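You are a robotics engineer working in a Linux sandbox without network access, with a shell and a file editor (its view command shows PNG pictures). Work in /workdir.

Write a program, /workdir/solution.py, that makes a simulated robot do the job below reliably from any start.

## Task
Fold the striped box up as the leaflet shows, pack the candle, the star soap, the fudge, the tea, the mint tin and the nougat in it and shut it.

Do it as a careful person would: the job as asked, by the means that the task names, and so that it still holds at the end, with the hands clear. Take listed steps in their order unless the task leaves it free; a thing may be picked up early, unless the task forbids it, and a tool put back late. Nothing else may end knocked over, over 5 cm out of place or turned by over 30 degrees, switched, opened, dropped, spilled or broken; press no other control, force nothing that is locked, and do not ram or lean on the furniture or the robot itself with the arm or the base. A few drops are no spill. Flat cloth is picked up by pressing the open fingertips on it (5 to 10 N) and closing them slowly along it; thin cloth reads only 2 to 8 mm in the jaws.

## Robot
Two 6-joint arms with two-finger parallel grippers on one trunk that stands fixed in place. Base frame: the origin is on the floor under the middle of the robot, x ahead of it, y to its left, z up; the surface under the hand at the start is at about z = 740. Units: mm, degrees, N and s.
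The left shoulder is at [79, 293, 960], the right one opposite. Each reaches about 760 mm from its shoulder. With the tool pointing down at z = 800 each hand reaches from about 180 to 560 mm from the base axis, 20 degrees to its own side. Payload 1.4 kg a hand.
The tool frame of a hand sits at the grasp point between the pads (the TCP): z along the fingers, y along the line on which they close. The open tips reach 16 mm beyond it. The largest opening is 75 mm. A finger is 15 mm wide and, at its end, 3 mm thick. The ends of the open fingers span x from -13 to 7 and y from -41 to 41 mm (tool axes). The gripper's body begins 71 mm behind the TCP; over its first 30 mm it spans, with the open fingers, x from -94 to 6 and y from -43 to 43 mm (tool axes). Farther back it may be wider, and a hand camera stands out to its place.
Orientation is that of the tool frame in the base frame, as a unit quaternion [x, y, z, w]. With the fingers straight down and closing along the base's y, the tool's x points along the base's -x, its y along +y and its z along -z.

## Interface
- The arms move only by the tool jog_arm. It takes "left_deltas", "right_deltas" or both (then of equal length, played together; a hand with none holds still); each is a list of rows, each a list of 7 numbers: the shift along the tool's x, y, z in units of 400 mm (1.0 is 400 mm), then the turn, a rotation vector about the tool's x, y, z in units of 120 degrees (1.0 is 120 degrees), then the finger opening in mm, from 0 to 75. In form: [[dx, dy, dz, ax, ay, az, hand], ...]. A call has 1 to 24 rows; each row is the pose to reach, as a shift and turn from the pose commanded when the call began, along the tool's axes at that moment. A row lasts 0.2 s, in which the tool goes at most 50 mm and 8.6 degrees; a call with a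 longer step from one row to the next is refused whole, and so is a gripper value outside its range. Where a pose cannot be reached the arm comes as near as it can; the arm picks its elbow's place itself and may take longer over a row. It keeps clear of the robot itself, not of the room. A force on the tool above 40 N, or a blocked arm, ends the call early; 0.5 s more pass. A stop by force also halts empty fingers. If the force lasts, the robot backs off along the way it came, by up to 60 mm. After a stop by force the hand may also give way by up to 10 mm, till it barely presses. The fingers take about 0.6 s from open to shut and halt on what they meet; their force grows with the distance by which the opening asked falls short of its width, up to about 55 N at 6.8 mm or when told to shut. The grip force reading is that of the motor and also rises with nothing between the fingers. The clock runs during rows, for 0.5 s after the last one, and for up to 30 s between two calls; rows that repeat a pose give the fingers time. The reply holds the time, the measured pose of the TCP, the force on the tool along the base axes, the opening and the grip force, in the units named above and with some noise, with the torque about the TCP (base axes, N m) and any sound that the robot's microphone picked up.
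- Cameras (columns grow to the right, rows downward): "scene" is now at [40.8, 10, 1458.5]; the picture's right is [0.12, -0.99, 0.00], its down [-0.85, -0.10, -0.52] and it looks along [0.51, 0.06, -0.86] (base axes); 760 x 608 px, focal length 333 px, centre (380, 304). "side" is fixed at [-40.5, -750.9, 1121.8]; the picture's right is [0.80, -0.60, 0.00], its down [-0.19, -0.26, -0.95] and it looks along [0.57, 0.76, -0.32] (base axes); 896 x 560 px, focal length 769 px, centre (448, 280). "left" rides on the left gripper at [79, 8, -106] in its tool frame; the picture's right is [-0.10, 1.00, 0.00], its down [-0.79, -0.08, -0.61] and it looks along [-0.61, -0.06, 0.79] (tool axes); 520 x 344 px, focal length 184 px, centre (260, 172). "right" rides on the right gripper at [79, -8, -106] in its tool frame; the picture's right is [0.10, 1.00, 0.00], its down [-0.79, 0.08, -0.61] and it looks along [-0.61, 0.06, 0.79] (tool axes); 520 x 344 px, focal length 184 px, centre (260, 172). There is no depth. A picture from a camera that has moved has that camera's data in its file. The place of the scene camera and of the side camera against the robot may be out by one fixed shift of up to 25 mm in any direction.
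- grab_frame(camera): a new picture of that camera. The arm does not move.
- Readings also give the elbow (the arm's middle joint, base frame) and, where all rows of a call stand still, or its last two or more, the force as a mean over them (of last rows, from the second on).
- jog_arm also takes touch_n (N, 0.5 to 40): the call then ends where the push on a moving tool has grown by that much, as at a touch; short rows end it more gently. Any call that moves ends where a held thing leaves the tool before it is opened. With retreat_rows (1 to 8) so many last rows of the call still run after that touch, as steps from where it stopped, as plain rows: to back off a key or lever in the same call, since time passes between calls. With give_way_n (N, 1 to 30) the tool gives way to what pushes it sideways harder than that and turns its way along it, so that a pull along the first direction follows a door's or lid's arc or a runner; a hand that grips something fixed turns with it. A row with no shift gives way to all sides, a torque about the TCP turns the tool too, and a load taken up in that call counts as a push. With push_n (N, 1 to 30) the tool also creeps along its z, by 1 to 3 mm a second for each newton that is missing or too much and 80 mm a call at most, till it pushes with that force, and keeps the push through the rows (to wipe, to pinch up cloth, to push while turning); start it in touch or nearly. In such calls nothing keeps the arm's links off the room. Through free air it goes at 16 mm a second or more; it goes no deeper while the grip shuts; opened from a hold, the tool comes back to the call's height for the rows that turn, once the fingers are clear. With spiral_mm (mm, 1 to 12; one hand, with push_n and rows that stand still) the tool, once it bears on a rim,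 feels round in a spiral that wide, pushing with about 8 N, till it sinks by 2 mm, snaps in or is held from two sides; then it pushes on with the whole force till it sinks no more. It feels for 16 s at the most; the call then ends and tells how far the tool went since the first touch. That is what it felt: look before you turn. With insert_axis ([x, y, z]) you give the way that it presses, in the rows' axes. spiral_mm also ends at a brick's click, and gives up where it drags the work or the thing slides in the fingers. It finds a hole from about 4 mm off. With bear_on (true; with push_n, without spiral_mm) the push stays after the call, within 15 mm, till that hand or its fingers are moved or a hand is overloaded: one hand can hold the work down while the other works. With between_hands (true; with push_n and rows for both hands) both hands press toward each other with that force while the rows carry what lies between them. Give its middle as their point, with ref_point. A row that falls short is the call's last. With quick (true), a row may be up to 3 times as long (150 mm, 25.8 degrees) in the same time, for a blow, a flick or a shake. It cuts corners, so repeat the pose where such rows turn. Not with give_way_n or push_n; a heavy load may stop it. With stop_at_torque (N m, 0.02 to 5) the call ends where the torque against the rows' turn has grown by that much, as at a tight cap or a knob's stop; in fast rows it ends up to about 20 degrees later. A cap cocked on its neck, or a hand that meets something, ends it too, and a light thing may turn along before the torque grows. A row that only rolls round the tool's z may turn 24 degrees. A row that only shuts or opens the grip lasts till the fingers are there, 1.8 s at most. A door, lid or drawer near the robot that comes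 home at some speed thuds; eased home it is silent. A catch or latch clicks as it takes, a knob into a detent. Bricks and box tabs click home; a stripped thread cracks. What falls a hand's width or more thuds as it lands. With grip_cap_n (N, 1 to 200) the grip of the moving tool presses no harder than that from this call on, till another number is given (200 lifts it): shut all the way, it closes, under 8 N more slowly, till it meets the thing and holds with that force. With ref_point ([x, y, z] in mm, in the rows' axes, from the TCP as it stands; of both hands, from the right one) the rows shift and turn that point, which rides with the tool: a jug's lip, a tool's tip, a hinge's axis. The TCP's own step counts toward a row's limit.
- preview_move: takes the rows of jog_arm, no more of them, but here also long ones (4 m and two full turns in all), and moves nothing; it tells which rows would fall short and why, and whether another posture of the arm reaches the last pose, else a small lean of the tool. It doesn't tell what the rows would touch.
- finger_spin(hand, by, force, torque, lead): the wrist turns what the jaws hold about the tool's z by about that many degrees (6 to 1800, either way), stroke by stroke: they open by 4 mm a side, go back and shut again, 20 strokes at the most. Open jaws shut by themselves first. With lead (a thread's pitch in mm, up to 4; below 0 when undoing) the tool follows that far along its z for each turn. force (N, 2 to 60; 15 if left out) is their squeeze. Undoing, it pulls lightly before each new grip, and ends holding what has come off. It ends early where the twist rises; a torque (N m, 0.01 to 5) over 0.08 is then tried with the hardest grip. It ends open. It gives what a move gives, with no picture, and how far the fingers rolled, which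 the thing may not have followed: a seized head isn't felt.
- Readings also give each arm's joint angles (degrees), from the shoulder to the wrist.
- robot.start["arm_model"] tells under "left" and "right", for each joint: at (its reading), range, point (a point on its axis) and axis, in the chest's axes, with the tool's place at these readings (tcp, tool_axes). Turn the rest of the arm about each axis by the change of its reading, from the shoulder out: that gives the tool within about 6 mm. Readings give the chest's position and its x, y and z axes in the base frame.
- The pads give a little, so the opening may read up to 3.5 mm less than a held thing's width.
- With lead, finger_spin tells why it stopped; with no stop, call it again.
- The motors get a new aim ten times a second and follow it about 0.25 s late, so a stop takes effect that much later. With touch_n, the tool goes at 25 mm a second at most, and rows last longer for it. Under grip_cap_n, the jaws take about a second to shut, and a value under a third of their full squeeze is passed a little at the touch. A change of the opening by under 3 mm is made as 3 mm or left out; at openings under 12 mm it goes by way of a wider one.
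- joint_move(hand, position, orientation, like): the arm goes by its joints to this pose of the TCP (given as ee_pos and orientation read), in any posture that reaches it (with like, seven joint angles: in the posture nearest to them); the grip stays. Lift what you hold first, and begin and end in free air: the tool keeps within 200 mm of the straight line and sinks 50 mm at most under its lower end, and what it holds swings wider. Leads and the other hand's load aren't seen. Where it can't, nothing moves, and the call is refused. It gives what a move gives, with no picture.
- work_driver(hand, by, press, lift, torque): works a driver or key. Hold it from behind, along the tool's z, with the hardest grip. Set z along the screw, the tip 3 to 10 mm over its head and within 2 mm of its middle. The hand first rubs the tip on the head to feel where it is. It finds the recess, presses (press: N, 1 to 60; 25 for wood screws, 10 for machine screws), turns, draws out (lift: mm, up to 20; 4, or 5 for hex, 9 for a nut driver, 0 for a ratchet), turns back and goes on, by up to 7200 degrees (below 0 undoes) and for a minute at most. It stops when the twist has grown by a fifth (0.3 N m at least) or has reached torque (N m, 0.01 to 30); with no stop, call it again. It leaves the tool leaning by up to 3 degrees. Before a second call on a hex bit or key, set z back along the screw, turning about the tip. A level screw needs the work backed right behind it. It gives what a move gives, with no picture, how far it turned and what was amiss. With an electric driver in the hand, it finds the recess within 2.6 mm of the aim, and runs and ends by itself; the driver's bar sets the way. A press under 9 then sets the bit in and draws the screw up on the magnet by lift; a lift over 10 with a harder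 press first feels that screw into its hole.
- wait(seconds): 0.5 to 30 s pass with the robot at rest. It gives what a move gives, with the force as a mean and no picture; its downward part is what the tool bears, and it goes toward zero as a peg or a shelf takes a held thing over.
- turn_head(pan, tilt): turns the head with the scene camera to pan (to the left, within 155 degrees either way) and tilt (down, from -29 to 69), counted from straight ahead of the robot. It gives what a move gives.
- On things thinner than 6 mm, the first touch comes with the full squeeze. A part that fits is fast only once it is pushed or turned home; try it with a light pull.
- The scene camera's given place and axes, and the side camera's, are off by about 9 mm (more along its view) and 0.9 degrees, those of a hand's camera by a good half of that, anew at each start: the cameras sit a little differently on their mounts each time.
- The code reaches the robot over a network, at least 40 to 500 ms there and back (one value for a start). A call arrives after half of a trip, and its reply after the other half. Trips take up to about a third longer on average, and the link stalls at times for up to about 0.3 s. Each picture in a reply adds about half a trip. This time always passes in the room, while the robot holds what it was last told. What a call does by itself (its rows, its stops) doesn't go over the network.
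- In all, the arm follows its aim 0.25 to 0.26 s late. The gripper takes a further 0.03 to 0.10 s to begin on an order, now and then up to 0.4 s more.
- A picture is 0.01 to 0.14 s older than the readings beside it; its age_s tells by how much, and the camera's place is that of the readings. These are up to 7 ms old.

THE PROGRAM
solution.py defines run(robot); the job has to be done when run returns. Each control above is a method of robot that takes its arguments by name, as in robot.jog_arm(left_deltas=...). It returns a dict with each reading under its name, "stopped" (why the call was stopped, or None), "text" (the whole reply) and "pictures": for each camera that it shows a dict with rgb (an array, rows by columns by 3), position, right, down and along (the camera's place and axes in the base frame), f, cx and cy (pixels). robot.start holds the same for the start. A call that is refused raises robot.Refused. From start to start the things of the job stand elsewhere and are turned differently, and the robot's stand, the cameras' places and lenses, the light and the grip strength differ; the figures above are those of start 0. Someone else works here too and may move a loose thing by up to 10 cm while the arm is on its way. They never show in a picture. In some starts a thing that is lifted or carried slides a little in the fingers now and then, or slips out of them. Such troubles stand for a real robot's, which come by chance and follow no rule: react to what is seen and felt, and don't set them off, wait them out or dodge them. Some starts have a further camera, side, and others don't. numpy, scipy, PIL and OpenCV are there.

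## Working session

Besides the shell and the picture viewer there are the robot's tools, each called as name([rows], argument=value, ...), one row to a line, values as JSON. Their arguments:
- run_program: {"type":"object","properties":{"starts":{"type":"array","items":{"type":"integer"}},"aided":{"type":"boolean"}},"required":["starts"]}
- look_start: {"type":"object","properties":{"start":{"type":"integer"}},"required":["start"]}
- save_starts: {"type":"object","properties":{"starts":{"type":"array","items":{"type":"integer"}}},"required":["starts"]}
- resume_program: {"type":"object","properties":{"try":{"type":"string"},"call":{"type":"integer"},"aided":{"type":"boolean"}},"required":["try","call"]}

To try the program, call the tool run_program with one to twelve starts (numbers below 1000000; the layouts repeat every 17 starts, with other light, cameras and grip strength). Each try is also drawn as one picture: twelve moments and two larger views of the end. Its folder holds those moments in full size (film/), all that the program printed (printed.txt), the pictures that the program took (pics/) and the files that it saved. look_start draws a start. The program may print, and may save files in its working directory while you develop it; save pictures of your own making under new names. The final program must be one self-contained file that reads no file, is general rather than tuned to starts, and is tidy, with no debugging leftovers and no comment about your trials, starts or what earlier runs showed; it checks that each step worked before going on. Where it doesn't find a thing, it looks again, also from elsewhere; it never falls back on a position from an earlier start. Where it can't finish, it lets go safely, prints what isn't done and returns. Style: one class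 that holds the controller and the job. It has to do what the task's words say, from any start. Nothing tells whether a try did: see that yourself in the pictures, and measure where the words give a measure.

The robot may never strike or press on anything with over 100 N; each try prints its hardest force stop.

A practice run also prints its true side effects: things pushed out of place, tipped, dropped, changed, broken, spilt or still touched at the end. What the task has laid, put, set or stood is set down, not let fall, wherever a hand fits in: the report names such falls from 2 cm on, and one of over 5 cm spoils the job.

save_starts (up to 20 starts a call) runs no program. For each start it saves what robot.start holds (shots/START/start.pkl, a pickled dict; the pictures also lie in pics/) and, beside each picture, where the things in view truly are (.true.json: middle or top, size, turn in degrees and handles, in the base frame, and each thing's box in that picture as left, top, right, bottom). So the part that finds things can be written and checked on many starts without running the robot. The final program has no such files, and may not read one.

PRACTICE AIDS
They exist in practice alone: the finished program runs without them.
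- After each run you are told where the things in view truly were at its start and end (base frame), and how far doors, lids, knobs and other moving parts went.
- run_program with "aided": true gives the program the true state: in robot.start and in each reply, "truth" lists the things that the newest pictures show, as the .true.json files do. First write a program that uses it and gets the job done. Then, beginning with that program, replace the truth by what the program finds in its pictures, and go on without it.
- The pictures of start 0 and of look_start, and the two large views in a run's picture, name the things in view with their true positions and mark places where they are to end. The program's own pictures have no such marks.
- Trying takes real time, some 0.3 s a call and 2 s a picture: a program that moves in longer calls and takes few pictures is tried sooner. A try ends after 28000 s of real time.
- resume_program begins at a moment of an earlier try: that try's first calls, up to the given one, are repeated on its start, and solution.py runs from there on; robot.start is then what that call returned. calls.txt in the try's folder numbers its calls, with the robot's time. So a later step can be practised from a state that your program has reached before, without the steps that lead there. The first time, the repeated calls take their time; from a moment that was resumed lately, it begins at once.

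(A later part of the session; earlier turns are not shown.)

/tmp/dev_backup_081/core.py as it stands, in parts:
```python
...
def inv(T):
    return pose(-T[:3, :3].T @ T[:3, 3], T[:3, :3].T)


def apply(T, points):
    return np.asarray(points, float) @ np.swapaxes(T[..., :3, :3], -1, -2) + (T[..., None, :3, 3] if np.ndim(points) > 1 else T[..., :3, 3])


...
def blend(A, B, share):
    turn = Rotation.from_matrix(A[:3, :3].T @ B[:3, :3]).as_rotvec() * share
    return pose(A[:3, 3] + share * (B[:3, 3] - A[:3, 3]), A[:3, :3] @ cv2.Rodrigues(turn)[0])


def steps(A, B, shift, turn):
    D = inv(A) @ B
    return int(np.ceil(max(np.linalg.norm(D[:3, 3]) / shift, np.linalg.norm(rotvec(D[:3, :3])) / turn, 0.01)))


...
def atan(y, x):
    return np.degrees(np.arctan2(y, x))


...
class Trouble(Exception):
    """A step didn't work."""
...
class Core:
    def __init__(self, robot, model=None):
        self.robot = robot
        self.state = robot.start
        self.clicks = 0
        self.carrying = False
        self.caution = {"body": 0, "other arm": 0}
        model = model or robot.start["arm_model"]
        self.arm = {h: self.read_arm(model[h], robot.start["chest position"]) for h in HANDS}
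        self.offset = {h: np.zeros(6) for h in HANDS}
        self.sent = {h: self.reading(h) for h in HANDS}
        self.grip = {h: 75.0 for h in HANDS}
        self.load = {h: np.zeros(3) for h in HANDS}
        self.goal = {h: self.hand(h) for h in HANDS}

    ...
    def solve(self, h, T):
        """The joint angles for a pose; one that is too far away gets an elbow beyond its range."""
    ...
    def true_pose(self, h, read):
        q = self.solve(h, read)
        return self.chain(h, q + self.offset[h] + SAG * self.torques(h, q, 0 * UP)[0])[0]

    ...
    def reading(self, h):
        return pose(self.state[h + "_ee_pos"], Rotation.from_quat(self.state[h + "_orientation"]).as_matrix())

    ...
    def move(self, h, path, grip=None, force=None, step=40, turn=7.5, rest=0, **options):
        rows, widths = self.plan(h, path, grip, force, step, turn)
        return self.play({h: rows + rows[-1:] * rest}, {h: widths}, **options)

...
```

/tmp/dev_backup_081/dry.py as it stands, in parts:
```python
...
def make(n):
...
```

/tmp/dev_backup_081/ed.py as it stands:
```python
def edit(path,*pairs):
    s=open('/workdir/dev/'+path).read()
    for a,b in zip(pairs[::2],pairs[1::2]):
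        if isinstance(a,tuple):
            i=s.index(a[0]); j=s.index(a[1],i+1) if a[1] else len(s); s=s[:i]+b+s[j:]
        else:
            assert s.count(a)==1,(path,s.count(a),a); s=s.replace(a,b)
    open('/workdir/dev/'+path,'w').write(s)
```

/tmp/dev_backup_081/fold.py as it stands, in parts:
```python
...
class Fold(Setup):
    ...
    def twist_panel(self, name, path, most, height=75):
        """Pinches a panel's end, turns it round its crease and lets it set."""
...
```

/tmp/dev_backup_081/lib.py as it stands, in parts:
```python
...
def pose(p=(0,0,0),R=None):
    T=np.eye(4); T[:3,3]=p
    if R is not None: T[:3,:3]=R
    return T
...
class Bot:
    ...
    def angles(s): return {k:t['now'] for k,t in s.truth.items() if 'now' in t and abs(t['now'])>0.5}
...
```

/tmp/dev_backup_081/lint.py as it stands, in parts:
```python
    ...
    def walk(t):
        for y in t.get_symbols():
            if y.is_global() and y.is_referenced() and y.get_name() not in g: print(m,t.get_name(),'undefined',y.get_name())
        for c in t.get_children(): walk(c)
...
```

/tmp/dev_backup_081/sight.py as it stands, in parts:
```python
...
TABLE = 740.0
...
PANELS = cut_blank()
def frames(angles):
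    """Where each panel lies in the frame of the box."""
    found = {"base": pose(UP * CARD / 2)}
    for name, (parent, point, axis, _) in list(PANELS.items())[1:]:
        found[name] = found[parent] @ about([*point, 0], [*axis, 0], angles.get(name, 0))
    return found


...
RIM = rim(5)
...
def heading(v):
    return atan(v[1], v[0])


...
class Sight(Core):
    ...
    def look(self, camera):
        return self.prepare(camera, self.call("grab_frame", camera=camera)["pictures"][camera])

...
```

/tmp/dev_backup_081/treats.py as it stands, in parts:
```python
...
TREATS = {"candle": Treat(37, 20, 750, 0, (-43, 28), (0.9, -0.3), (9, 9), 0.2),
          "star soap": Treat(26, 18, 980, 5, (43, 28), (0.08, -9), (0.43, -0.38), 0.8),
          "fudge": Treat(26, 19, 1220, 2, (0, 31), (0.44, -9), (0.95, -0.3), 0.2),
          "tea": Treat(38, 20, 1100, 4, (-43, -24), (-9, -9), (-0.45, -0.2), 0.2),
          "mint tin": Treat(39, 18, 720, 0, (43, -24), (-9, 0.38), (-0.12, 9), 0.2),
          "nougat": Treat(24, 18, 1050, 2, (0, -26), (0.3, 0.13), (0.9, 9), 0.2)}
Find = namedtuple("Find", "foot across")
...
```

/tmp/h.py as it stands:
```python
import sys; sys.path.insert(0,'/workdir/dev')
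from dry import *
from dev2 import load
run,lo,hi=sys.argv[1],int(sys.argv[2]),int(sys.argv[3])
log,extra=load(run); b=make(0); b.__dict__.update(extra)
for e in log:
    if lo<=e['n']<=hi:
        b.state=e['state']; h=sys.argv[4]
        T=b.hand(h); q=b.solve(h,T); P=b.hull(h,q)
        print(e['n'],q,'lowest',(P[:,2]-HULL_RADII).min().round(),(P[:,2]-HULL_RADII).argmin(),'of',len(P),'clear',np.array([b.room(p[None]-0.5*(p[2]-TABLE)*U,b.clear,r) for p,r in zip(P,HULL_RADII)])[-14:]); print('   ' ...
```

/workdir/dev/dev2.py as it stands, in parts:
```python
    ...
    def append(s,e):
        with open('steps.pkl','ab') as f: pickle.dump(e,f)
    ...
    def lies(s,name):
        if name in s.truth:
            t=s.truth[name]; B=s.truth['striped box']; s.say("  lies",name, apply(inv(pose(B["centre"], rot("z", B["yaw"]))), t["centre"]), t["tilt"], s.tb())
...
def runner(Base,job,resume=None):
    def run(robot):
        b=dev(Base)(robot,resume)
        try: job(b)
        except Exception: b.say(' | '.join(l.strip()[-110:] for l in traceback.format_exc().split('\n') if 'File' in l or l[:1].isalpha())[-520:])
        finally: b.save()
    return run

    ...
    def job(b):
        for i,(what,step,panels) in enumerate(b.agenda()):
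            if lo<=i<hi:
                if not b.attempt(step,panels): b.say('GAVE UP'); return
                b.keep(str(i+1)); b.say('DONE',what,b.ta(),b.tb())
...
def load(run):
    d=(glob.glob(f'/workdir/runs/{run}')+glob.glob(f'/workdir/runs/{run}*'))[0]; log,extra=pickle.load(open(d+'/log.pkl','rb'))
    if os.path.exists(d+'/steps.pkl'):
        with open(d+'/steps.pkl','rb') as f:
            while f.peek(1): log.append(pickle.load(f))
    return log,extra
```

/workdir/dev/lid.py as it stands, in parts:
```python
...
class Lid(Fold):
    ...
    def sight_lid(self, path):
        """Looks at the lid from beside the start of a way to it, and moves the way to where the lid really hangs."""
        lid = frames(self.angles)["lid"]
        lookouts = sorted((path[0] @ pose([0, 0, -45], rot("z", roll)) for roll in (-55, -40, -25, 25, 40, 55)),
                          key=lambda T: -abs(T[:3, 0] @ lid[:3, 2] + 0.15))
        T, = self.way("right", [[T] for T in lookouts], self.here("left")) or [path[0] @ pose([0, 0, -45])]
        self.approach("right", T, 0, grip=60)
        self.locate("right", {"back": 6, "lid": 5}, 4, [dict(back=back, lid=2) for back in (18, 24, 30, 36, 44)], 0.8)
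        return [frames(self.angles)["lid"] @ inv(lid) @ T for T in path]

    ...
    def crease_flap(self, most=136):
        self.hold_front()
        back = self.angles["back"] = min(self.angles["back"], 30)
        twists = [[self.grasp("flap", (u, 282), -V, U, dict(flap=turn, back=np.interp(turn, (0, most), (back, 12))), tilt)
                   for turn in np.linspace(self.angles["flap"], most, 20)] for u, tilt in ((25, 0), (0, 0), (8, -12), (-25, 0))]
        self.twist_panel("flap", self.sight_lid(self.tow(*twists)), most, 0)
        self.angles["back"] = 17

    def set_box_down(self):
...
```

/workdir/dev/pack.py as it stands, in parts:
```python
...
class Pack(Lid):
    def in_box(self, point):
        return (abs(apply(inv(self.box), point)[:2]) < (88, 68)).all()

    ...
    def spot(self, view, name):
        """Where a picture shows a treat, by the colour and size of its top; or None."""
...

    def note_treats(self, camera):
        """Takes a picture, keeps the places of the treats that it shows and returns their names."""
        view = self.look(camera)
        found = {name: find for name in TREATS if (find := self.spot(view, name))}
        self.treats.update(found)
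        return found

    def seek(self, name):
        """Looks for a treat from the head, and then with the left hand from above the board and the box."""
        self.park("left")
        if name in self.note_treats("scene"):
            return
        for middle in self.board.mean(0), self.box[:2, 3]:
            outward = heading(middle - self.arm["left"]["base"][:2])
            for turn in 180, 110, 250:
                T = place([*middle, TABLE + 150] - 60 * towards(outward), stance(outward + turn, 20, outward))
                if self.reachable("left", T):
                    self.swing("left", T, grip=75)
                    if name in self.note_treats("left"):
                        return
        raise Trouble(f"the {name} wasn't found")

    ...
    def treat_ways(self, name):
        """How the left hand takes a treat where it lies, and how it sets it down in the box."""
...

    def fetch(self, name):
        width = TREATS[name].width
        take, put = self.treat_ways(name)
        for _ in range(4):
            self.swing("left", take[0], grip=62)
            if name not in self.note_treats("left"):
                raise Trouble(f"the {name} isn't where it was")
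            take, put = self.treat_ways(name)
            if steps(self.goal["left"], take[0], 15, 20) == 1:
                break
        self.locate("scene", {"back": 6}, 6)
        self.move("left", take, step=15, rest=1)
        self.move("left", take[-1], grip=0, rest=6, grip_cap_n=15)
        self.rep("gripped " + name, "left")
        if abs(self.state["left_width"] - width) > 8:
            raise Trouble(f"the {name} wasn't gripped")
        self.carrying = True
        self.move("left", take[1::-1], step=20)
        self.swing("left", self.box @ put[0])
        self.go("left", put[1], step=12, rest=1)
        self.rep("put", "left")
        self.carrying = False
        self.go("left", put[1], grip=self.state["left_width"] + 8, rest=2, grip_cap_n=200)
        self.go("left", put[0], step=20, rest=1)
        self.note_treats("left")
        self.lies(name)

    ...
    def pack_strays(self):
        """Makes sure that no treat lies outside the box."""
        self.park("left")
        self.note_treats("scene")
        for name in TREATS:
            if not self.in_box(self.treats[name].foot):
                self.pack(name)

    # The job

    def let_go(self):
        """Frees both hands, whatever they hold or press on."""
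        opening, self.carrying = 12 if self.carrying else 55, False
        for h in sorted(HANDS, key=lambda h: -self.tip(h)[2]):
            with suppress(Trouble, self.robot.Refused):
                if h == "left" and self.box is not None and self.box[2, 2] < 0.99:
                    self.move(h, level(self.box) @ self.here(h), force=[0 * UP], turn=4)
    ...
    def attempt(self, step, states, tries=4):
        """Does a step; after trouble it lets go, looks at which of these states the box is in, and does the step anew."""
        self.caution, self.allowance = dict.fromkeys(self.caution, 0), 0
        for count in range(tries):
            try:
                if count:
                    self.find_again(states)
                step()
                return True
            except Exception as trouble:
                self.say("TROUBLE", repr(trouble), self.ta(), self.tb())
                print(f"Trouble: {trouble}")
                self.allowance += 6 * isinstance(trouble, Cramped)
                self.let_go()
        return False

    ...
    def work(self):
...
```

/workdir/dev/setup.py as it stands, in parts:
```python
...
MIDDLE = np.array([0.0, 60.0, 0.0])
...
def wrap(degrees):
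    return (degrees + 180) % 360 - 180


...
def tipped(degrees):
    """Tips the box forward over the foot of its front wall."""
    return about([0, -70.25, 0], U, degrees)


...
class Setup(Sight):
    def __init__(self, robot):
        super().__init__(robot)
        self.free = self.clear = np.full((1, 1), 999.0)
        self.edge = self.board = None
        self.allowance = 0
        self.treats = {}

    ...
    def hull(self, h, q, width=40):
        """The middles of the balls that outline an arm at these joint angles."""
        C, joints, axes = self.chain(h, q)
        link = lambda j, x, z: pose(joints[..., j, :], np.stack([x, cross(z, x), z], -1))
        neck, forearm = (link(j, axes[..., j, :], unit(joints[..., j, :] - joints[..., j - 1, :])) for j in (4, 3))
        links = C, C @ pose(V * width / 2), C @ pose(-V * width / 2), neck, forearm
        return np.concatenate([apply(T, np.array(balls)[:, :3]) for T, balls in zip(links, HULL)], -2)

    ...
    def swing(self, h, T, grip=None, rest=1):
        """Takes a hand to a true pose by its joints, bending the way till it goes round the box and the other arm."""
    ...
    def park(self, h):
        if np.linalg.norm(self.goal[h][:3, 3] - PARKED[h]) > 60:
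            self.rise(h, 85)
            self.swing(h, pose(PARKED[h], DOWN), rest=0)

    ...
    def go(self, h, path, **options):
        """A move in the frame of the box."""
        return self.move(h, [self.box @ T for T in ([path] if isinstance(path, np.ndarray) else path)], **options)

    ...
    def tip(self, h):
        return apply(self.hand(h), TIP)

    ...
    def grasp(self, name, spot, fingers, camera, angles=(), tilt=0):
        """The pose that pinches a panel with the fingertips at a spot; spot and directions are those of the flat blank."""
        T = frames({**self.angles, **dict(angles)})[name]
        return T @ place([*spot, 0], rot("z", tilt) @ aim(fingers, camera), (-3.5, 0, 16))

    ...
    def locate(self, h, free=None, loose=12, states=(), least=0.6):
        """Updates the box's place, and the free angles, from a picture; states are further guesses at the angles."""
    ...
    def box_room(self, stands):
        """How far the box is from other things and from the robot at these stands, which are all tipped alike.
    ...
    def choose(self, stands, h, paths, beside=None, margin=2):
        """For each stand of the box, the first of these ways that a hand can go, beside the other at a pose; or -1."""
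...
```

```bash
cd /workdir; sed -i 's/T=b.hand(h)/T=b.true_pose(h,b.reading(h))/' /tmp/h.py; python /tmp/h.py 081_start67 543 546 right;  python /tmp/h.py 074_start50 479 481 right; python /tmp/h.py 074_start50 485 485 right; python /tmp/h.py 073_start30 203 203 right; python - <<'EOF_PY'
import json,glob
for n in (16,13):
    T=json.load(open(glob.glob(f'/workdir/shots/{n}/pics/*scene*.true.json')[0]))['things']
    print(n,[t for t in T if 'leaflet' in t['name']])
EOF_PY
```

```text
543 [-32.9  38.4 103.3  66.1  31.1 -37.7] lowest 836.0 18 of 35 clear [207.  187.7 298.4 251.1 276.6 259.1 286.2 281.9 304.5 321.  361.9 411.3 460.7 493. ]
    [[351.0, -488.0, 951.0], [404.0, -523.0, 906.0], [378.0, -506.0, 940.0], [415.0, -530.0, 932.0], [382.0, -508.0, 1008.0], [407.0, -499.0, 1005.0], [383.0, -524.0, 994.0], [362.0, -496.0, 1036.0], [336.0, -479.0, 1071.0], [296.0, -453.0, 1114.0], [252.0, -424.0, 1139.0], [215.0, -400.0, 1167.0]]
544 [ 29.3  50.7  95.7  72.7 150.2  48. ] lowest 800.0 14 of 35 clear [222.3 190.2 257.7 187.3 227.7 188.1 225.7 246.  219.9 264.2 313.2 363.3 415.7 446.3]
    [[376.0, -123.0, 904.0], [422.0, -97.0, 847.0], [402.0, -108.0, 887.0], [438.0, -88.0, 870.0], [417.0, -100.0, 953.0], [421.0, -73.0, 948.0], [431.0, -107.0, 937.0], [399.0, -110.0, 982.0], [374.0, -124.0, 1019.0], [336.0, -145.0, 1066.0], [293.0, -169.0, 1096.0], [256.0, -190.0, 1127.0]]
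545 [ 29.3  50.7  95.7  72.7 150.1  48. ] lowest 800.0 14 of 35 clear [222.3 190.2 257.7 187.3 224.8 188.1 226.2 246.  219.9 264.2 313.9 363.3 415.7 446.3]
    [[376.0, -123.0, 904.0], [422.0, -97.0, 847.0], [402.0, -108.0, 887.0], [438.0, -88.0, 870.0], [417.0, -99.0, 952.0], [421.0, -73.0, 948.0], [431.0, -106.0, 937.0], [399.0, -110.0, 982.0], [374.0, -123.0, 1019.0], [336.0, -145.0, 1066.0], [293.0, -169.0, 1096.0], [256.0, -190.0, 1127.0]]
546 [ 11.   13.4 117.7  41.6 112.   11.4] lowest 840.0 13 of 35 clear [233.  203.5 303.6 229.  277.8 248.7 319.7 334.6 313.4 364.8 422.8 489.2 508.  492.1]
    [[365.0, -241.0, 1030.0], [441.0, -226.0, 1029.0], [397.0, -235.0, 1040.0], [437.0, -227.0, 1058.0], [362.0, -242.0, 1098.0], [373.0, -218.0, 1097.0], [375.0, -252.0, 1085.0], [333.0, -247.0, 1120.0], [297.0, -254.0, 1149.0], [243.0, -265.0, 1182.0], [188.0, -275.0, 1198.0], [140.0, -284.0, 1217.0]]
479 [ 27.6  52.5  96.9  81.7 133.8  60.9] lowest 788.0 13 of 35 clear [266.3 221.5 260.4 193.9 226.  186.5 213.3 235.  207.5 252.  299.5 350.2 402.7 436.6]
    [[368.0, -138.0, 899.0], [404.0, -120.0, 833.0], [391.0, -126.0, 876.0], [424.0, -109.0, 851.0], [419.0, -112.0, 937.0], [424.0, -86.0, 932.0], [432.0, -120.0, 921.0], [402.0, -121.0, 968.0], [379.0, -133.0, 1006.0], [342.0, -152.0, 1055.0], [299.0, -175.0, 1088.0], [263.0, -193.0, 1121.0]]
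480 [ 27.3  49.7  98.9  79.6 133.   58.7] lowest 792.0 13 of 35 clear [268.8 223.7 264.4 196.1 230.9 191.5 224.4 242.5 215.1 260.4 310.3 360.4 413.9 444.8]
    [[366.0, -142.0, 908.0], [405.0, -122.0, 844.0], [390.0, -130.0, 887.0], [424.0, -112.0, 863.0], [415.0, -117.0, 949.0], [420.0, -91.0, 944.0], [428.0, -124.0, 933.0], [398.0, -126.0, 979.0], [374.0, -138.0, 1018.0], [337.0, -157.0, 1066.0], [293.0, -179.0, 1098.0], [257.0, -198.0, 1130.0]]
481 [ 27.3  49.7  98.9  79.6 133.   58.7] lowest 792.0 13 of 35 clear [268.8 223.7 264.4 196.1 230.9 191.5 224.4 242.5 215.1 260.4 310.3 360.4 413.9 444.8]
    [[366.0, -142.0, 908.0], [405.0, -122.0, 844.0], [390.0, -130.0, 887.0], [424.0, -112.0, 863.0], [415.0, -117.0, 949.0], [420.0, -91.0, 944.0], [428.0, -124.0, 933.0], [398.0, -126.0, 979.0], [374.0, -138.0, 1018.0], [337.0, -157.0, 1066.0], [293.0, -179.0, 1098.0], [257.0, -198.0, 1130.0]]
485 [ 28.   50.3  96.7  81.8 132.3  59.7] lowest 796.0 13 of 35 clear [270.2 225.1 264.  197.5 232.4 194.  222.7 244.4 216.9 261.3 309.  361.8 411.6 445.4]
    [[370.0, -135.0, 912.0], [408.0, -115.0, 848.0], [394.0, -122.0, 891.0], [427.0, -105.0, 867.0], [418.0, -109.0, 952.0], [423.0, -83.0, 948.0], [433.0, -116.0, 937.0], [401.0, -118.0, 982.0], [376.0, -132.0, 1020.0], [338.0, -152.0, 1067.0], [294.0, -175.0, 1097.0], [257.0, -195.0, 1128.0]]
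203 [ 13.9  61.6  55.9  76.3  87.3 102.3] lowest 769.0 13 of 35 clear [ 86.   84.8  49.  -34.   15.9 -24.8  42.2  58.3  34.   89.  149.  215.  271.2 310.8]
    [[522.0, -185.0, 957.0], [592.0, -168.0, 929.0], [556.0, -177.0, 955.0], [599.0, -166.0, 957.0], [544.0, -180.0, 1022.0], [555.0, -156.0, 1026.0], [562.0, -189.0, 1013.0], [513.0, -188.0, 1038.0], [471.0, -198.0, 1057.0], [412.0, -213.0, 1077.0], [355.0, -227.0, 1079.0], [305.0, -239.0, 1085.0]]
16 []
13 []
```

View /workdir/runs/081_start67/film.png

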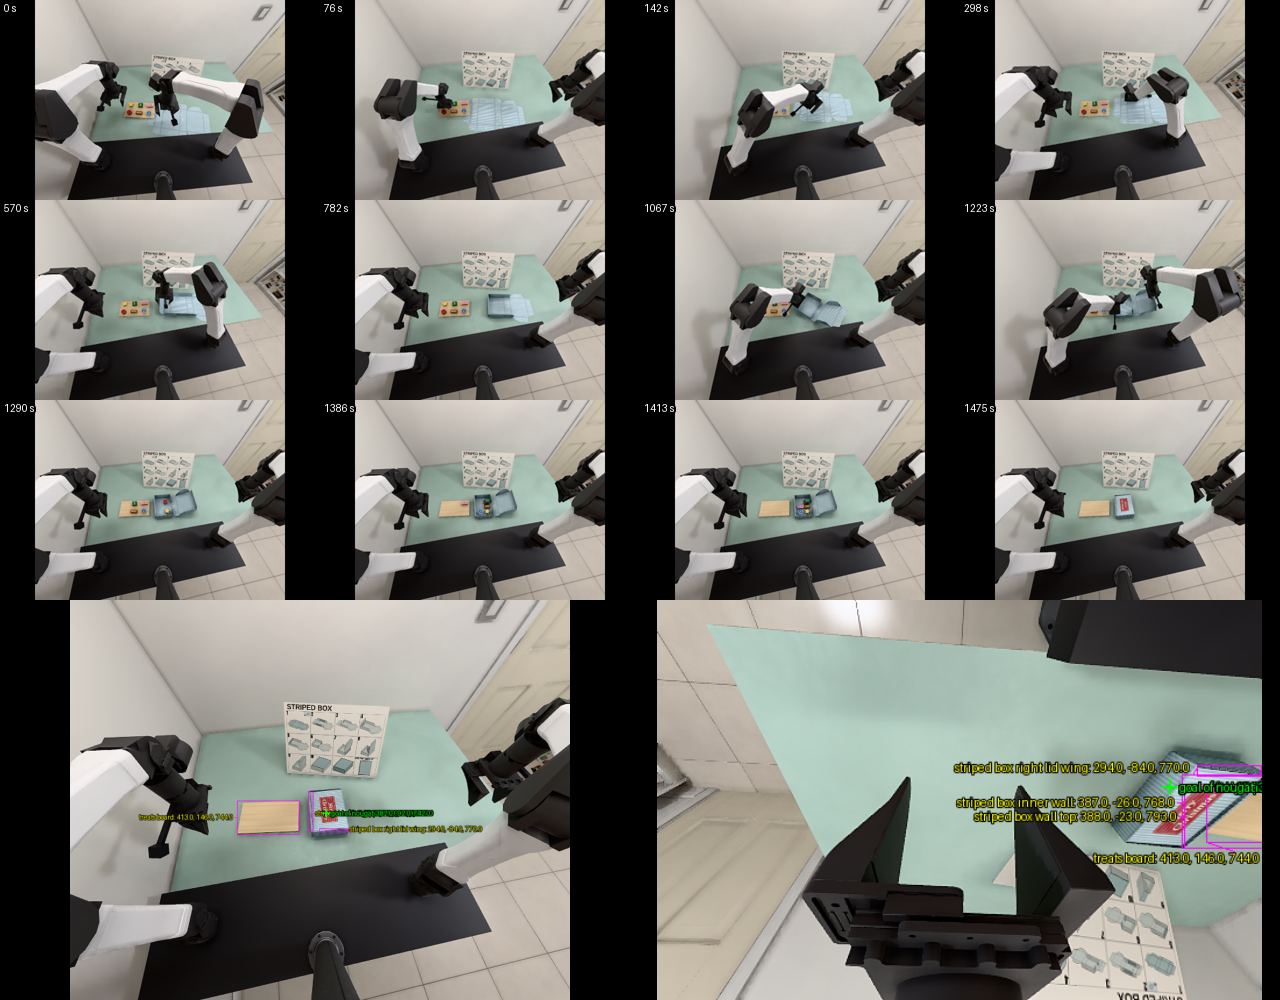

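```bash
cd /workdir; cat > /tmp/g.py <<'EOF_PY'
import sys,re; sys.path.insert(0,'/workdir/dev')
from dry import *
from dev2 import load
b=make(0)
for d in sorted(glob.glob('/workdir/runs/07[45]_*')+glob.glob('/workdir/runs/081_*')):
    txt=open(d+'/log.txt').read(); m=re.findall(r'^(\d+) \d+s twisted flap.*? e (\[.*?\]) F (\[.*?\])',txt,re.M)
    if 'start50' in d: m=[('480','','')]+m
    if not m: continue
    log,extra=load(d.split('/')[-1]); b.__dict__.update(extra)
    for n,err,F in m:
        e=[e for e in log if e['n']==int(n)][0]; b.state=e['state']
        T={h:b.true_pose(h,b.reading(h)) for h in HANDS}; q={h:b.solve(h,T[h]) for h in HANDS}
        L,R=(b.hull(h,q[h],5) for h in HANDS)
        D=np.linalg.norm(L[:,None]-R,axis=-1)-HULL_RADII[:,None]-HULL_RADII; D[:,:23]=999
        i,j=np.unravel_index(D.argmin(),D.shape)
        print(d[-11:],n,'gap',D.min().round(),i,j,'wrist in box',apply(inv(e['box']),R[24]),'swing',q['right'][4].round(),err,F)
EOF_PY
python /tmp/g.py
```

```text
074_start35 546 gap 9.0 24 27 wrist in box [-56.6  40.7  94.4] swing 135.0 [ 0.6 -2.5 -2.9] [2. 1. 1.]
074_start37 485 gap 5.0 24 30 wrist in box [-30.2  16.5  93.5] swing 146.0 [-0.5 -0.3  0.7] [1. 2. 2.]
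074_start39 523 gap 10.0 24 27 wrist in box [-33.9  27.1 102.1] swing 140.0 [ 1.3 -3.5 -3.6] [1. 1. 1.]
074_start43 577 gap 30.0 24 27 wrist in box [-54.2  37.6  93.1] swing 134.0 [ 3.8 -4.5 -5.7] [-0.  0.  1.]
074_start46 561 gap 42.0 24 30 wrist in box [-51.9  36.4  89.2] swing 130.0 [ 2.9 -5.1 -7. ] [ 1. -0.  1.]
074_start48 492 gap 31.0 24 30 wrist in box [-46.6  33.8  87.2] swing 133.0 [-1.1 -0.1 -0.7] [0. 0. 1.]
074_start50 480 gap -4.0 24 27 wrist in box [-49.5  30.3 104.1] swing 133.0  
074_start50 479 gap -1.0 24 27 wrist in box [-48.5  28.2  92.8] swing 134.0 [-0.2 -2.1 -2.9] [0. 0. 1.]
074_start50 509 gap 9.0 24 27 wrist in box [-49.4  38.8  90.4] swing 134.0 [-0.8  2.2  3.2] [1. 2. 1.]
075_start51 502 gap 10.0 24 27 wrist in box [-47.9  34.6  84.8] swing 132.0 [ 3.7 -4.9 -5.6] [1. 0. 1.]
075_start54 477 gap 37.0 24 27 wrist in box [-54.2  42.   95.8] swing 135.0 [0.3 1.3 3.6] [1. 3. 2.]
075_start55 493 gap 16.0 24 27 wrist in box [-52.5  39.7  92.3] swing 132.0 [-1.5 -0.7 -1.7] [0. 2. 1.]
075_start56 517 gap 39.0 24 27 wrist in box [-57.4  37.4  97. ] swing 134.0 [ 2.1 -5.6 -4.5] [ 1. -0.  1.]
075_start57 583 gap 35.0 24 30 wrist in box [-46.   35.5  85.4] swing 131.0 [-0.4 -0.5 -2. ] [1. 2. 1.]
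075_start58 494 gap 24.0 24 30 wrist in box [-43.4  38.1  87.7] swing 130.0 [-0.6  2.7  3.5] [0. 4. 2.]
075_start59 558 gap 39.0 24 27 wrist in box [-58.5  45.  107.3] swing 133.0 [ 0.  -0.5  0. ] [1. 2. 2.]
075_start61 567 gap 30.0 24 27 wrist in box [-50.3  34.5  90.7] swing 129.0 [ 3.4 -7.1 -8.1] [-1. -3. -0.]
081_start67 545 gap -3.0 24 27 wrist in box [-37.8  13.9 107.1] swing 150.0 [-0.5  2.   5.5] [0. 5. 4.]
081_start68 489 gap 26.0 24 27 wrist in box [-45.   41.7  91.8] swing 129.0 [-0.8  3.2  4.5] [1. 3. 2.]
081_start69 478 gap 8.0 24 27 wrist in box [-47.3  33.4  91.7] swing 129.0 [ 2.6 -6.  -6.5] [ 1. -0.  1.]
081_start70 463 gap 30.0 24 30 wrist in box [-43.6  31.9  80.4] swing 131.0 [ 2.4 -3.5 -4.9] [2. 0. 1.]
081_start71 456 gap 31.0 24 30 wrist in box [-51.3  42.3  92. ] swing 132.0 [-1.2  2.5  2.9] [1. 3. 2.]
081_start77 476 gap 20.0 24 27 wrist in box [-73.   40.5  90.6] swing 131.0 [-0.8  1.8  3.4] [2. 3. 2.]
081_start78 525 gap 46.0 24 30 wrist in box [-67.   27.9  73. ] swing 134.0 [ 0.7 -1.6 -3.1] [2. 0. 1.]
081_start79 454 gap 8.0 24 27 wrist in box [-32.2  25.2  98.8] swing 142.0 [ 1.2 -2.7 -2.9] [1. 1. 1.]
081_start80 453 gap 30.0 24 30 wrist in box [-51.8  38.8  92. ] swing 137.0 [-1.   2.6  5. ] [0. 4. 2.]
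081_start81 503 gap 23.0 24 28 wrist in box [-61.4  54.6 106.9] swing 127.0 [-1.1 -4.3 -5.4] [1. 0. 1.]
081_start82 460 gap 51.0 24 30 wrist in box [-70.8  36.6  87.4] swing 133.0 [-1.5  2.4  3.5] [-1.  1.  2.]
081_start83 562 gap 65.0 24 27 wrist in box [-75.4  39.4  93.7] swing 127.0 [ 1.6 -5.4 -5.6] [ 2. -1.  1.]
```

```bash
cd /workdir; cat > /tmp/c.py <<'EOF_PY'
import sys,re; sys.path.insert(0,'/workdir/dev')
from dry import *
import setup
run,state,step=sys.argv[1:4]
b=make(0); b.__dict__.update(pickle.load(open(f'/workdir/runs/{run}/{state}.state','rb'))); b.state=dict(b.state); b.out=[]; b.what=step
b.state['left_width']=6
print('edge',b.edge,'board',b.board.round().tolist(),'box',b.box[:3,3],heading(b.box[:3,0]),{k:round(v) for k,v in b.angles.items()})
def route(needs,pads,hold,turn=180,tilt=0,wish=None):
    s=b; middle, yaws = apply(s.box, MIDDLE), heading(s.box[:3, 0]) + np.arange(-turn, turn + 1, 10)
    spots = np.stack(np.meshgrid(np.arange(250,551,10), np.arange(-420,0,10), TABLE, indexing="ij"), -1)
    stands = (pose(spots, np.array([rot("z", yaw) for yaw in yaws])) @ pose(-MIDDLE) @ tipped(tilt)).reshape(-1,4,4)
    for al in 0,12,100:
        s.allowance=al
        room=s.box_room(stands); g=(room>4); out=[g.sum()]
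        g&=(apply(stands, pads)[..., 0].min(1) > s.edge + 3); out.append(g.sum())
        g[g]=s.choose(stands[g],*hold)>=0; out.append(g.sum())
        for need in needs:
            if len(need)>2: out.append(('alone',(s.choose(stands[g],*need[:2],margin=3)>=0).sum()))
            g[g]=s.choose(stands[g],*need,margin=3)>=0; out.append(g.sum())
        P=stands[g][:,:2,3]; Y=atan(stands[g][:,1,0],stands[g][:,0,0])%360
        print(al,[str(o) for o in out], (P.min(0),P.max(0),Y.min().round(),Y.max().round()) if g.any() else '')
    sys.exit()
b.route=route; b.ways_here=lambda *a:None
getattr(b,step)()
EOF_PY
export OMP_NUM_THREADS=1; python /tmp/c.py 081_start67 13 crease_flap;  python /tmp/c.py 081_start68 14 set_box_down; python /tmp/c.py 081_start83 14 set_box_down
```

```text
edge 189.0 board [[476.0, 19.0], [329.0, 37.0], [358.0, 283.0], [505.0, 266.0]] box [ 382. -120.  764.] 128.2438392029935 {'front': 90, 'top': 90, 'inner': 91, 'back': 18, 'lid': 11, 'flap': 0, 'near side': 90, 'near front ear': 90, 'near back ear': 86, 'near wing': 92, 'far side': 91, 'far front ear': 89, 'far back ear': 86, 'far wing': 92}
0 ['3519', '3519', '941', "('alone', np.int64(26))", '0'] 
12 ['4145', '4145', '1125', "('alone', np.int64(26))", '0'] 
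100 ['11933', '11933', '3454', "('alone', np.int64(26))", '0'] 
edge 240.0 board [[462.0, -21.0], [319.0, 180.0], [441.0, 266.0], [583.0, 65.0]] box [361. -82. 740.] 162.51547337954247 {'front': 87, 'top': 90, 'inner': 92, 'back': 17, 'lid': 1, 'flap': 80, 'near side': 92, 'near front ear': 90, 'near back ear': 86, 'near wing': 92, 'far side': 91, 'far front ear': 90, 'far back ear': 86, 'far wing': 92}
0 ['7320', '6153', '1205', '561', '1', '0', '0', '0', '0', '0', '0'] 
12 ['8444', '7157', '1437', '671', '14', '4', '4', '4', '4', '4', '4'] (array([397., -90.]), array([417., -80.]), np.float64(183.0), np.float64(183.0))
100 ['14508', '13122', '4438', '2268', '713', '419', '419', '419', '419', '419', '419'] (array([ 358., -130.]), array([478.,  50.]), np.float64(163.0), np.float64(193.0))
edge 186.0 board [[308.0, -34.0], [241.0, 202.0], [382.0, 243.0], [450.0, 6.0]] box [ 372. -157.  740.] 149.14913805746968 {'front': 86, 'top': 91, 'inner': 92, 'back': 17, 'lid': 0, 'flap': 80, 'near side': 91, 'near front ear': 90, 'near back ear': 86, 'near wing': 92, 'far side': 89, 'far front ear': 90, 'far back ear': 86, 'far wing': 92}
0 ['2883', '2883', '244', '96', '26', '2', '2', '2', '2', '2', '2'] (array([ 391., -120.]), array([ 391., -110.]), np.float64(179.0), np.float64(179.0))
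12 ['3343', '3343', '347', '150', '46', '5', '5', '5', '5', '5', '5'] (array([ 371., -121.]), array([ 391., -100.]), np.float64(169.0), np.float64(179.0))
100 ['10243', '10243', '2707', '1373', '597', '340', '340', '340', '340', '340', '340'] (array([ 371., -121.]), array([481.,  50.]), np.float64(159.0), np.float64(189.0))
```

```bash
cd /workdir/dev; python - <<'EOF_PY'
from ed import edit
edit('lid.py',
'''"""Looks at the lid from beside the start of a way to it, and moves the way to where the lid really hangs."""''',
'''"""Looks at the lid from beside the start of a way to it, and moves that start to where the lid really hangs."""''',
'''        return [frames(self.angles)["lid"] @ inv(lid) @ T for T in path]''',
'''        moved = frames(self.angles)["lid"] @ inv(lid)
        return [blend(moved @ T, T, share) for T, share in zip(path, np.linspace(0, 1, len(path)))]''',
('''        back = self.angles["back"] = min(self.angles["back"], 30)''', '''        self.twist_panel("flap"'''),
'''        self.angles["back"] = min(self.angles["back"], 30)
        names = "back", "lid", "flap"
        stages = np.linspace([self.angles[name] for name in names], (12, 0, most), 20)
        twists = [[self.grasp("flap", (u, 282), -V, U, zip(names, stage), tilt) for stage in stages]
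                  for u, tilt in ((25, 0), (0, 0), (8, -12), (-25, 0))]
''',
'''        self.angles["back"] = 17
''','''        self.angles.update(back=17, lid=1)
''')
edit('pack.py',
('''    def note_treats(self, camera):''','''    def seek('''),
'''    def note_treats(self, camera, names=TREATS):
        """Takes a picture, and keeps and returns the places of those treats that it shows."""
        view = self.look(camera)
        found = {name: find for name in names if (find := self.spot(view, name))}
        self.treats.update(found)
        return found

    def unpacked(self):
        return [name for name in TREATS if name not in self.treats or not self.in_box(self.treats[name].foot)]

''',
('''    def fetch(self, name):''','''    # The job'''),
'''    def check_treat(self, name):
        if abs(self.state["left_width"] - TREATS[name].width) > 8:
            raise Trouble(f"the {name} isn't between the fingers")

    def fetch(self, name):
        take, put = self.treat_ways(name)
        for _ in range(4):
            self.swing("left", take[0], grip=62)
            if name not in self.note_treats("left", self.unpacked()):
                raise Trouble(f"the {name} isn't where it was")
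            take, put = self.treat_ways(name)
            if steps(self.goal["left"], take[0], 15, 20) == 1:
                break
        self.locate("scene", {"back": 6}, 6)
        self.move("left", take, step=15, rest=1)
        self.move("left", take[-1], grip=0, rest=6, grip_cap_n=15)
        self.rep("gripped " + name, "left")
        self.check_treat(name)
        self.carrying = True
        self.move("left", take[1::-1], step=20)
        self.swing("left", self.box @ put[0])
        self.go("left", put[1], step=12, rest=1)
        self.rep("put", "left")
        self.check_treat(name)
        self.carrying, self.treats[name] = False, Find(self.tip("left"), 0)
        self.go("left", put[1], grip=self.state["left_width"] + 8, rest=2, grip_cap_n=200)
        self.go("left", put[0], step=20, rest=1)
        self.note_treats("left", [name])
        self.lies(name)

    def pack(self, name):
        self.seek(name)
        if name in self.unpacked():
            self.fetch(name)
        if name in self.unpacked():
            raise Trouble(f"the {name} isn't in the box")

    def pack_strays(self):
        """Makes sure that no treat lies outside the box."""
        self.park("left")
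        self.note_treats("scene")
        for name in self.unpacked():
            self.pack(name)

''',
'''                    if name in self.note_treats("left"):
                        return''','''                    if self.note_treats("left", [name]):
                        return''',
'tries=4','tries=5','self.allowance += 6','self.allowance += 7')
EOF_PY
cd /workdir; export OMP_NUM_THREADS=1; python /tmp/c.py 081_start67 13 crease_flap; awk 'length>130 {print FILENAME": "FNR": "length}' dev/core.py dev/sight.py dev/setup.py dev/fold.py dev/lid.py dev/pack.py dev/treats.py | wc -l;  awk 'length>120' dev/core.py dev/sight.py dev/setup.py dev/fold.py dev/lid.py dev/pack.py dev/treats.py | wc -l; cat dev/lint.py
```

```text
edge 189.0 board [[476.0, 19.0], [329.0, 37.0], [358.0, 283.0], [505.0, 266.0]] box [ 382. -120.  764.] 128.2438392029935 {'front': 90, 'top': 90, 'inner': 91, 'back': 18, 'lid': 11, 'flap': 0, 'near side': 90, 'near front ear': 90, 'near back ear': 86, 'near wing': 92, 'far side': 91, 'far front ear': 89, 'far back ear': 86, 'far wing': 92}
0 ['3519', '3519', '941', "('alone', np.int64(377))", '115'] (array([ 342., -209.]), array([452., -51.]), np.float64(148.0), np.float64(168.0))
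12 ['4145', '4145', '1125', "('alone', np.int64(424))", '115'] (array([ 342., -209.]), array([452., -51.]), np.float64(148.0), np.float64(168.0))
100 ['11933', '11933', '3454', "('alone', np.int64(618))", '116'] (array([ 342., -209.]), array([452., -30.]), np.float64(148.0), np.float64(178.0))
78
132
import ast,sys,builtins,symtable,importlib
sys.path.insert(0,'/workdir/dev')
import pack, dev2
src={m:open(f'/workdir/dev/{m}.py').read() for m in ('core','sight','setup','fold','treats','lid','pack')}
attrs=set(dir(dev2.dev(pack.Pack)))
for s in src.values():
    for n in ast.walk(ast.parse(s)):
        if isinstance(n,ast.Attribute) and isinstance(n.ctx,ast.Store): attrs.add(n.attr)
used=set()
for m,s in src.items():
    g=set(dir(importlib.import_module(m)))|set(dir(builtins))
    def walk(t):
        for y in t.get_symbols():
            if y.is_global() and y.is_referenced() and y.get_name() not in g: print(m,t.get_name(),'undefined',y.get_name())
        for c in t.get_children(): walk(c)
    walk(symtable.symtable(s,m,'exec'))
    for n in ast.walk(ast.parse(s)):
        if isinstance(n,ast.Attribute):
            used.add(n.attr)
            if isinstance(n.value,ast.Name) and n.value.id=='self' and n.attr not in attrs|{'truth'}: print(m,n.lineno,'no attr',n.attr)
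        if isinstance(n,ast.Name) and isinstance(n.ctx,ast.Load): used.add(n.id)
for m,s in src.items():
    for n in ast.walk(ast.parse(s)):
        if isinstance(n,ast.FunctionDef) and n.name not in used and not n.name.startswith('__'): print(m,'unused',n.name)
```

```bash
cd /workdir/dev; cat > build.py <<'EOF_PY'
# merges the dev modules into one file: python dev/build.py [out]
import ast,io,re,sys,tokenize,textwrap
W=120
MODS='core sight setup fold treats lid pack'.split()
HEAD='''"""Folds the striped box up as its leaflet shows, packs the six treats in it and shuts it.

The program keeps a model of the box: its place and the angle of every crease. It fits that model to pictures to find
the box, to calibrate the arms and to check each fold. Before each step it brings the box to where the hands have room.

The frame of the box has its origin under the middle of the base. U runs along the front wall to the near side, V from
the front wall to the lid. Poses are 4 x 4 matrices; units are mm, degrees and N. A step that fails raises
RuntimeError, or LookupError where the table has no place for it, and is then tried anew.
"""
import re
from collections import namedtuple
from contextlib import suppress
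from functools import partial
from itertools import product

import cv2
import numpy as np
from scipy.ndimage import distance_transform_edt
from scipy.optimize import least_squares
from scipy.sparse import coo_matrix
from scipy.sparse.csgraph import dijkstra
from scipy.spatial import KDTree
from scipy.spatial.transform import Rotation
'''
def debug(n):
    if isinstance(n,ast.If) and not n.orelse: return all(map(debug,n.body))
    return isinstance(n,ast.Expr) and isinstance(n.value,ast.Call) and re.fullmatch(r'self\.(say|rep|snap|lies|keep)',ast.unparse(n.value.func))
def clean(src):
    L=src.split('\n'); drop=set()
    for n in ast.walk(ast.parse(src)):
        if debug(n): drop|=set(range(n.lineno-1,n.end_lineno))
    return '\n'.join(l for i,l in enumerate(L) if i not in drop)
def pieces(L,nodes,first):
    for n in nodes:
        text='\n'.join(L[first:n.end_lineno]).strip('\n'); first=n.end_lineno
        yield n,text
consts,late,funcs,methods,init=[],[],[],[],[]
for m in MODS:
    src=clean(open(f'/workdir/dev/{m}.py').read()); L=src.split('\n'); block=[]
    for n,text in pieces(L,ast.parse(src).body,0):
        if isinstance(n,(ast.Import,ast.ImportFrom)): continue
        if isinstance(n,ast.FunctionDef): funcs.append(text)
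        elif isinstance(n,ast.ClassDef):
            if n.name in('Trouble','Cramped'): continue
            for f,t in pieces(L,n.body,n.lineno):
                if f.name=='__init__': init+=[l for l in t.split('\n')[1:] if 'super()' not in l]
                else: methods.append(t)
        elif re.match(r'(PANELS|RIM) =',text): funcs.append(text)
        else: block.append(text)
    if block: consts.append('\n'.join(block))
init='\n'.join(init).replace('model or robot.start','robot.start')
out=HEAD+'\n'+'\n\n'.join(consts)+'\n\n\n'+'\n\n\n'.join(funcs)+'\n\n\nclass BoxPacker:\n    """The controller of the two arms, and the job."""\n\n    def __init__(self, robot):\n'+init+'\n\n'+'\n\n'.join(methods)+'\n\n\ndef run(robot):\n    BoxPacker(robot).work()\n'
out=re.sub(r'(raise |except |suppress\(|, )Trouble\b',r'\1RuntimeError',out); out=re.sub(r'\bCramped\b','LookupError',out)
def wrap_once(src,skip):
    L=src.split('\n'); bad=next((i for i,l in enumerate(L) if len(l)>W and l not in skip),None)
    if bad is None: return None
    stack,cands,prev,fs=[],[],None,0
    for t in tokenize.generate_tokens(io.StringIO(src).readline):
        if t.start[0]>bad+1: break
        if t.type==tokenize.STRING and t.string.startswith('"""') and t.start[0]<=bad+1<=t.end[0] or t.type==tokenize.COMMENT and t.start[0]==bad+1 and L[bad].lstrip().startswith('#'):
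            pad=re.match(r' *(# )?',L[bad]).group(); L[bad:bad+1]=textwrap.wrap(L[bad],W,subsequent_indent=pad); return '\n'.join(L)
        if t.start[0]==bad+1 and stack and not fs and prev.end[0]==bad+1 and prev.end[1]<=W and prev.end[1]>stack[-1][0]+8:
            binary=prev.string not in('(','[',',','=','*','/','-','+',':','@','else','if') and t.start[1]>prev.end[1]
            rank={'for':0,'if':1.2,'or':1.5,'and':1.6,'else':2,'+':2.5,'-':2.5,'&':2,'|':2,'@':4,'*':4,'/':4}.get(t.string) if binary else None
            if prev.string==',' and not stack[-1][1]: rank=1
            if rank is not None:
                rest=stack[-1][0]+len(L[bad])-t.start[1]
                cands.append((3*len(stack)+rank+6*(rest>W)+(W-prev.end[1])/45+max(stack[-1][0]-60,0)/12,prev.end[1],t.start[1],stack[-1][0]))
        fs+=(t.type==tokenize.FSTRING_START)-(t.type==tokenize.FSTRING_END)
        if t.type==tokenize.OP and t.string in '([{': stack.append([t.end[1],False])
        elif t.type==tokenize.OP and t.string in ')]}': stack.pop()
        elif stack and t.string in('for','lambda'): stack[-1][1]=True
        elif stack and t.string in('in',':'): stack[-1][1]=False
        prev=t
    if not cands: skip.add(L[bad]); return src
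    _,end,start,col=min(cands); L[bad:bad+1]=[L[bad][:end],' '*col+L[bad][start:]]
    return '\n'.join(L)
norm=lambda s: re.sub(r'(\\n| )+',' ',ast.dump(ast.parse(s)))
before,skip=norm(out),set()
while (nxt:=wrap_once(out,skip)) is not None: out=nxt
assert norm(out)==before
for l in skip: print('LONG',l)
open(sys.argv[1] if len(sys.argv)>1 else '/tmp/solution.py','w').write(out); print(out.count('\n'),'lines')
EOF_PY
python build.py; diff <(cat core.py sight.py setup.py fold.py treats.py lid.py pack.py) /tmp/solution.py | grep '^>' | awk 'NR>140' | grep -E '^> {30,}' | awk '{m=match(substr($0,3),/[^ ]/); if(m>62) print}' | head -40
```

```text
LONG         span = lambda lean, angle: inset * cos(lean) + length * cos(angle - lean) if angle - lean < 90 else inset * sin(angle) / sin(angle - lean)
LONG                     self.goal[h], self.load[h], self.grip[h] = self.true_pose(h, self.sent[h]), np.zeros(3), self.state[h + "_width"]
1889 lines
>                                                                                      + 1]).argmax(1), 1, 2 * reach - 1)
>                                                                          6)], force=-UP * 6, rest=3)
>                                                                      for P in take + [self.box @ P for P in put]):
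>                                                                              for state in swung(end + " wing")]
```

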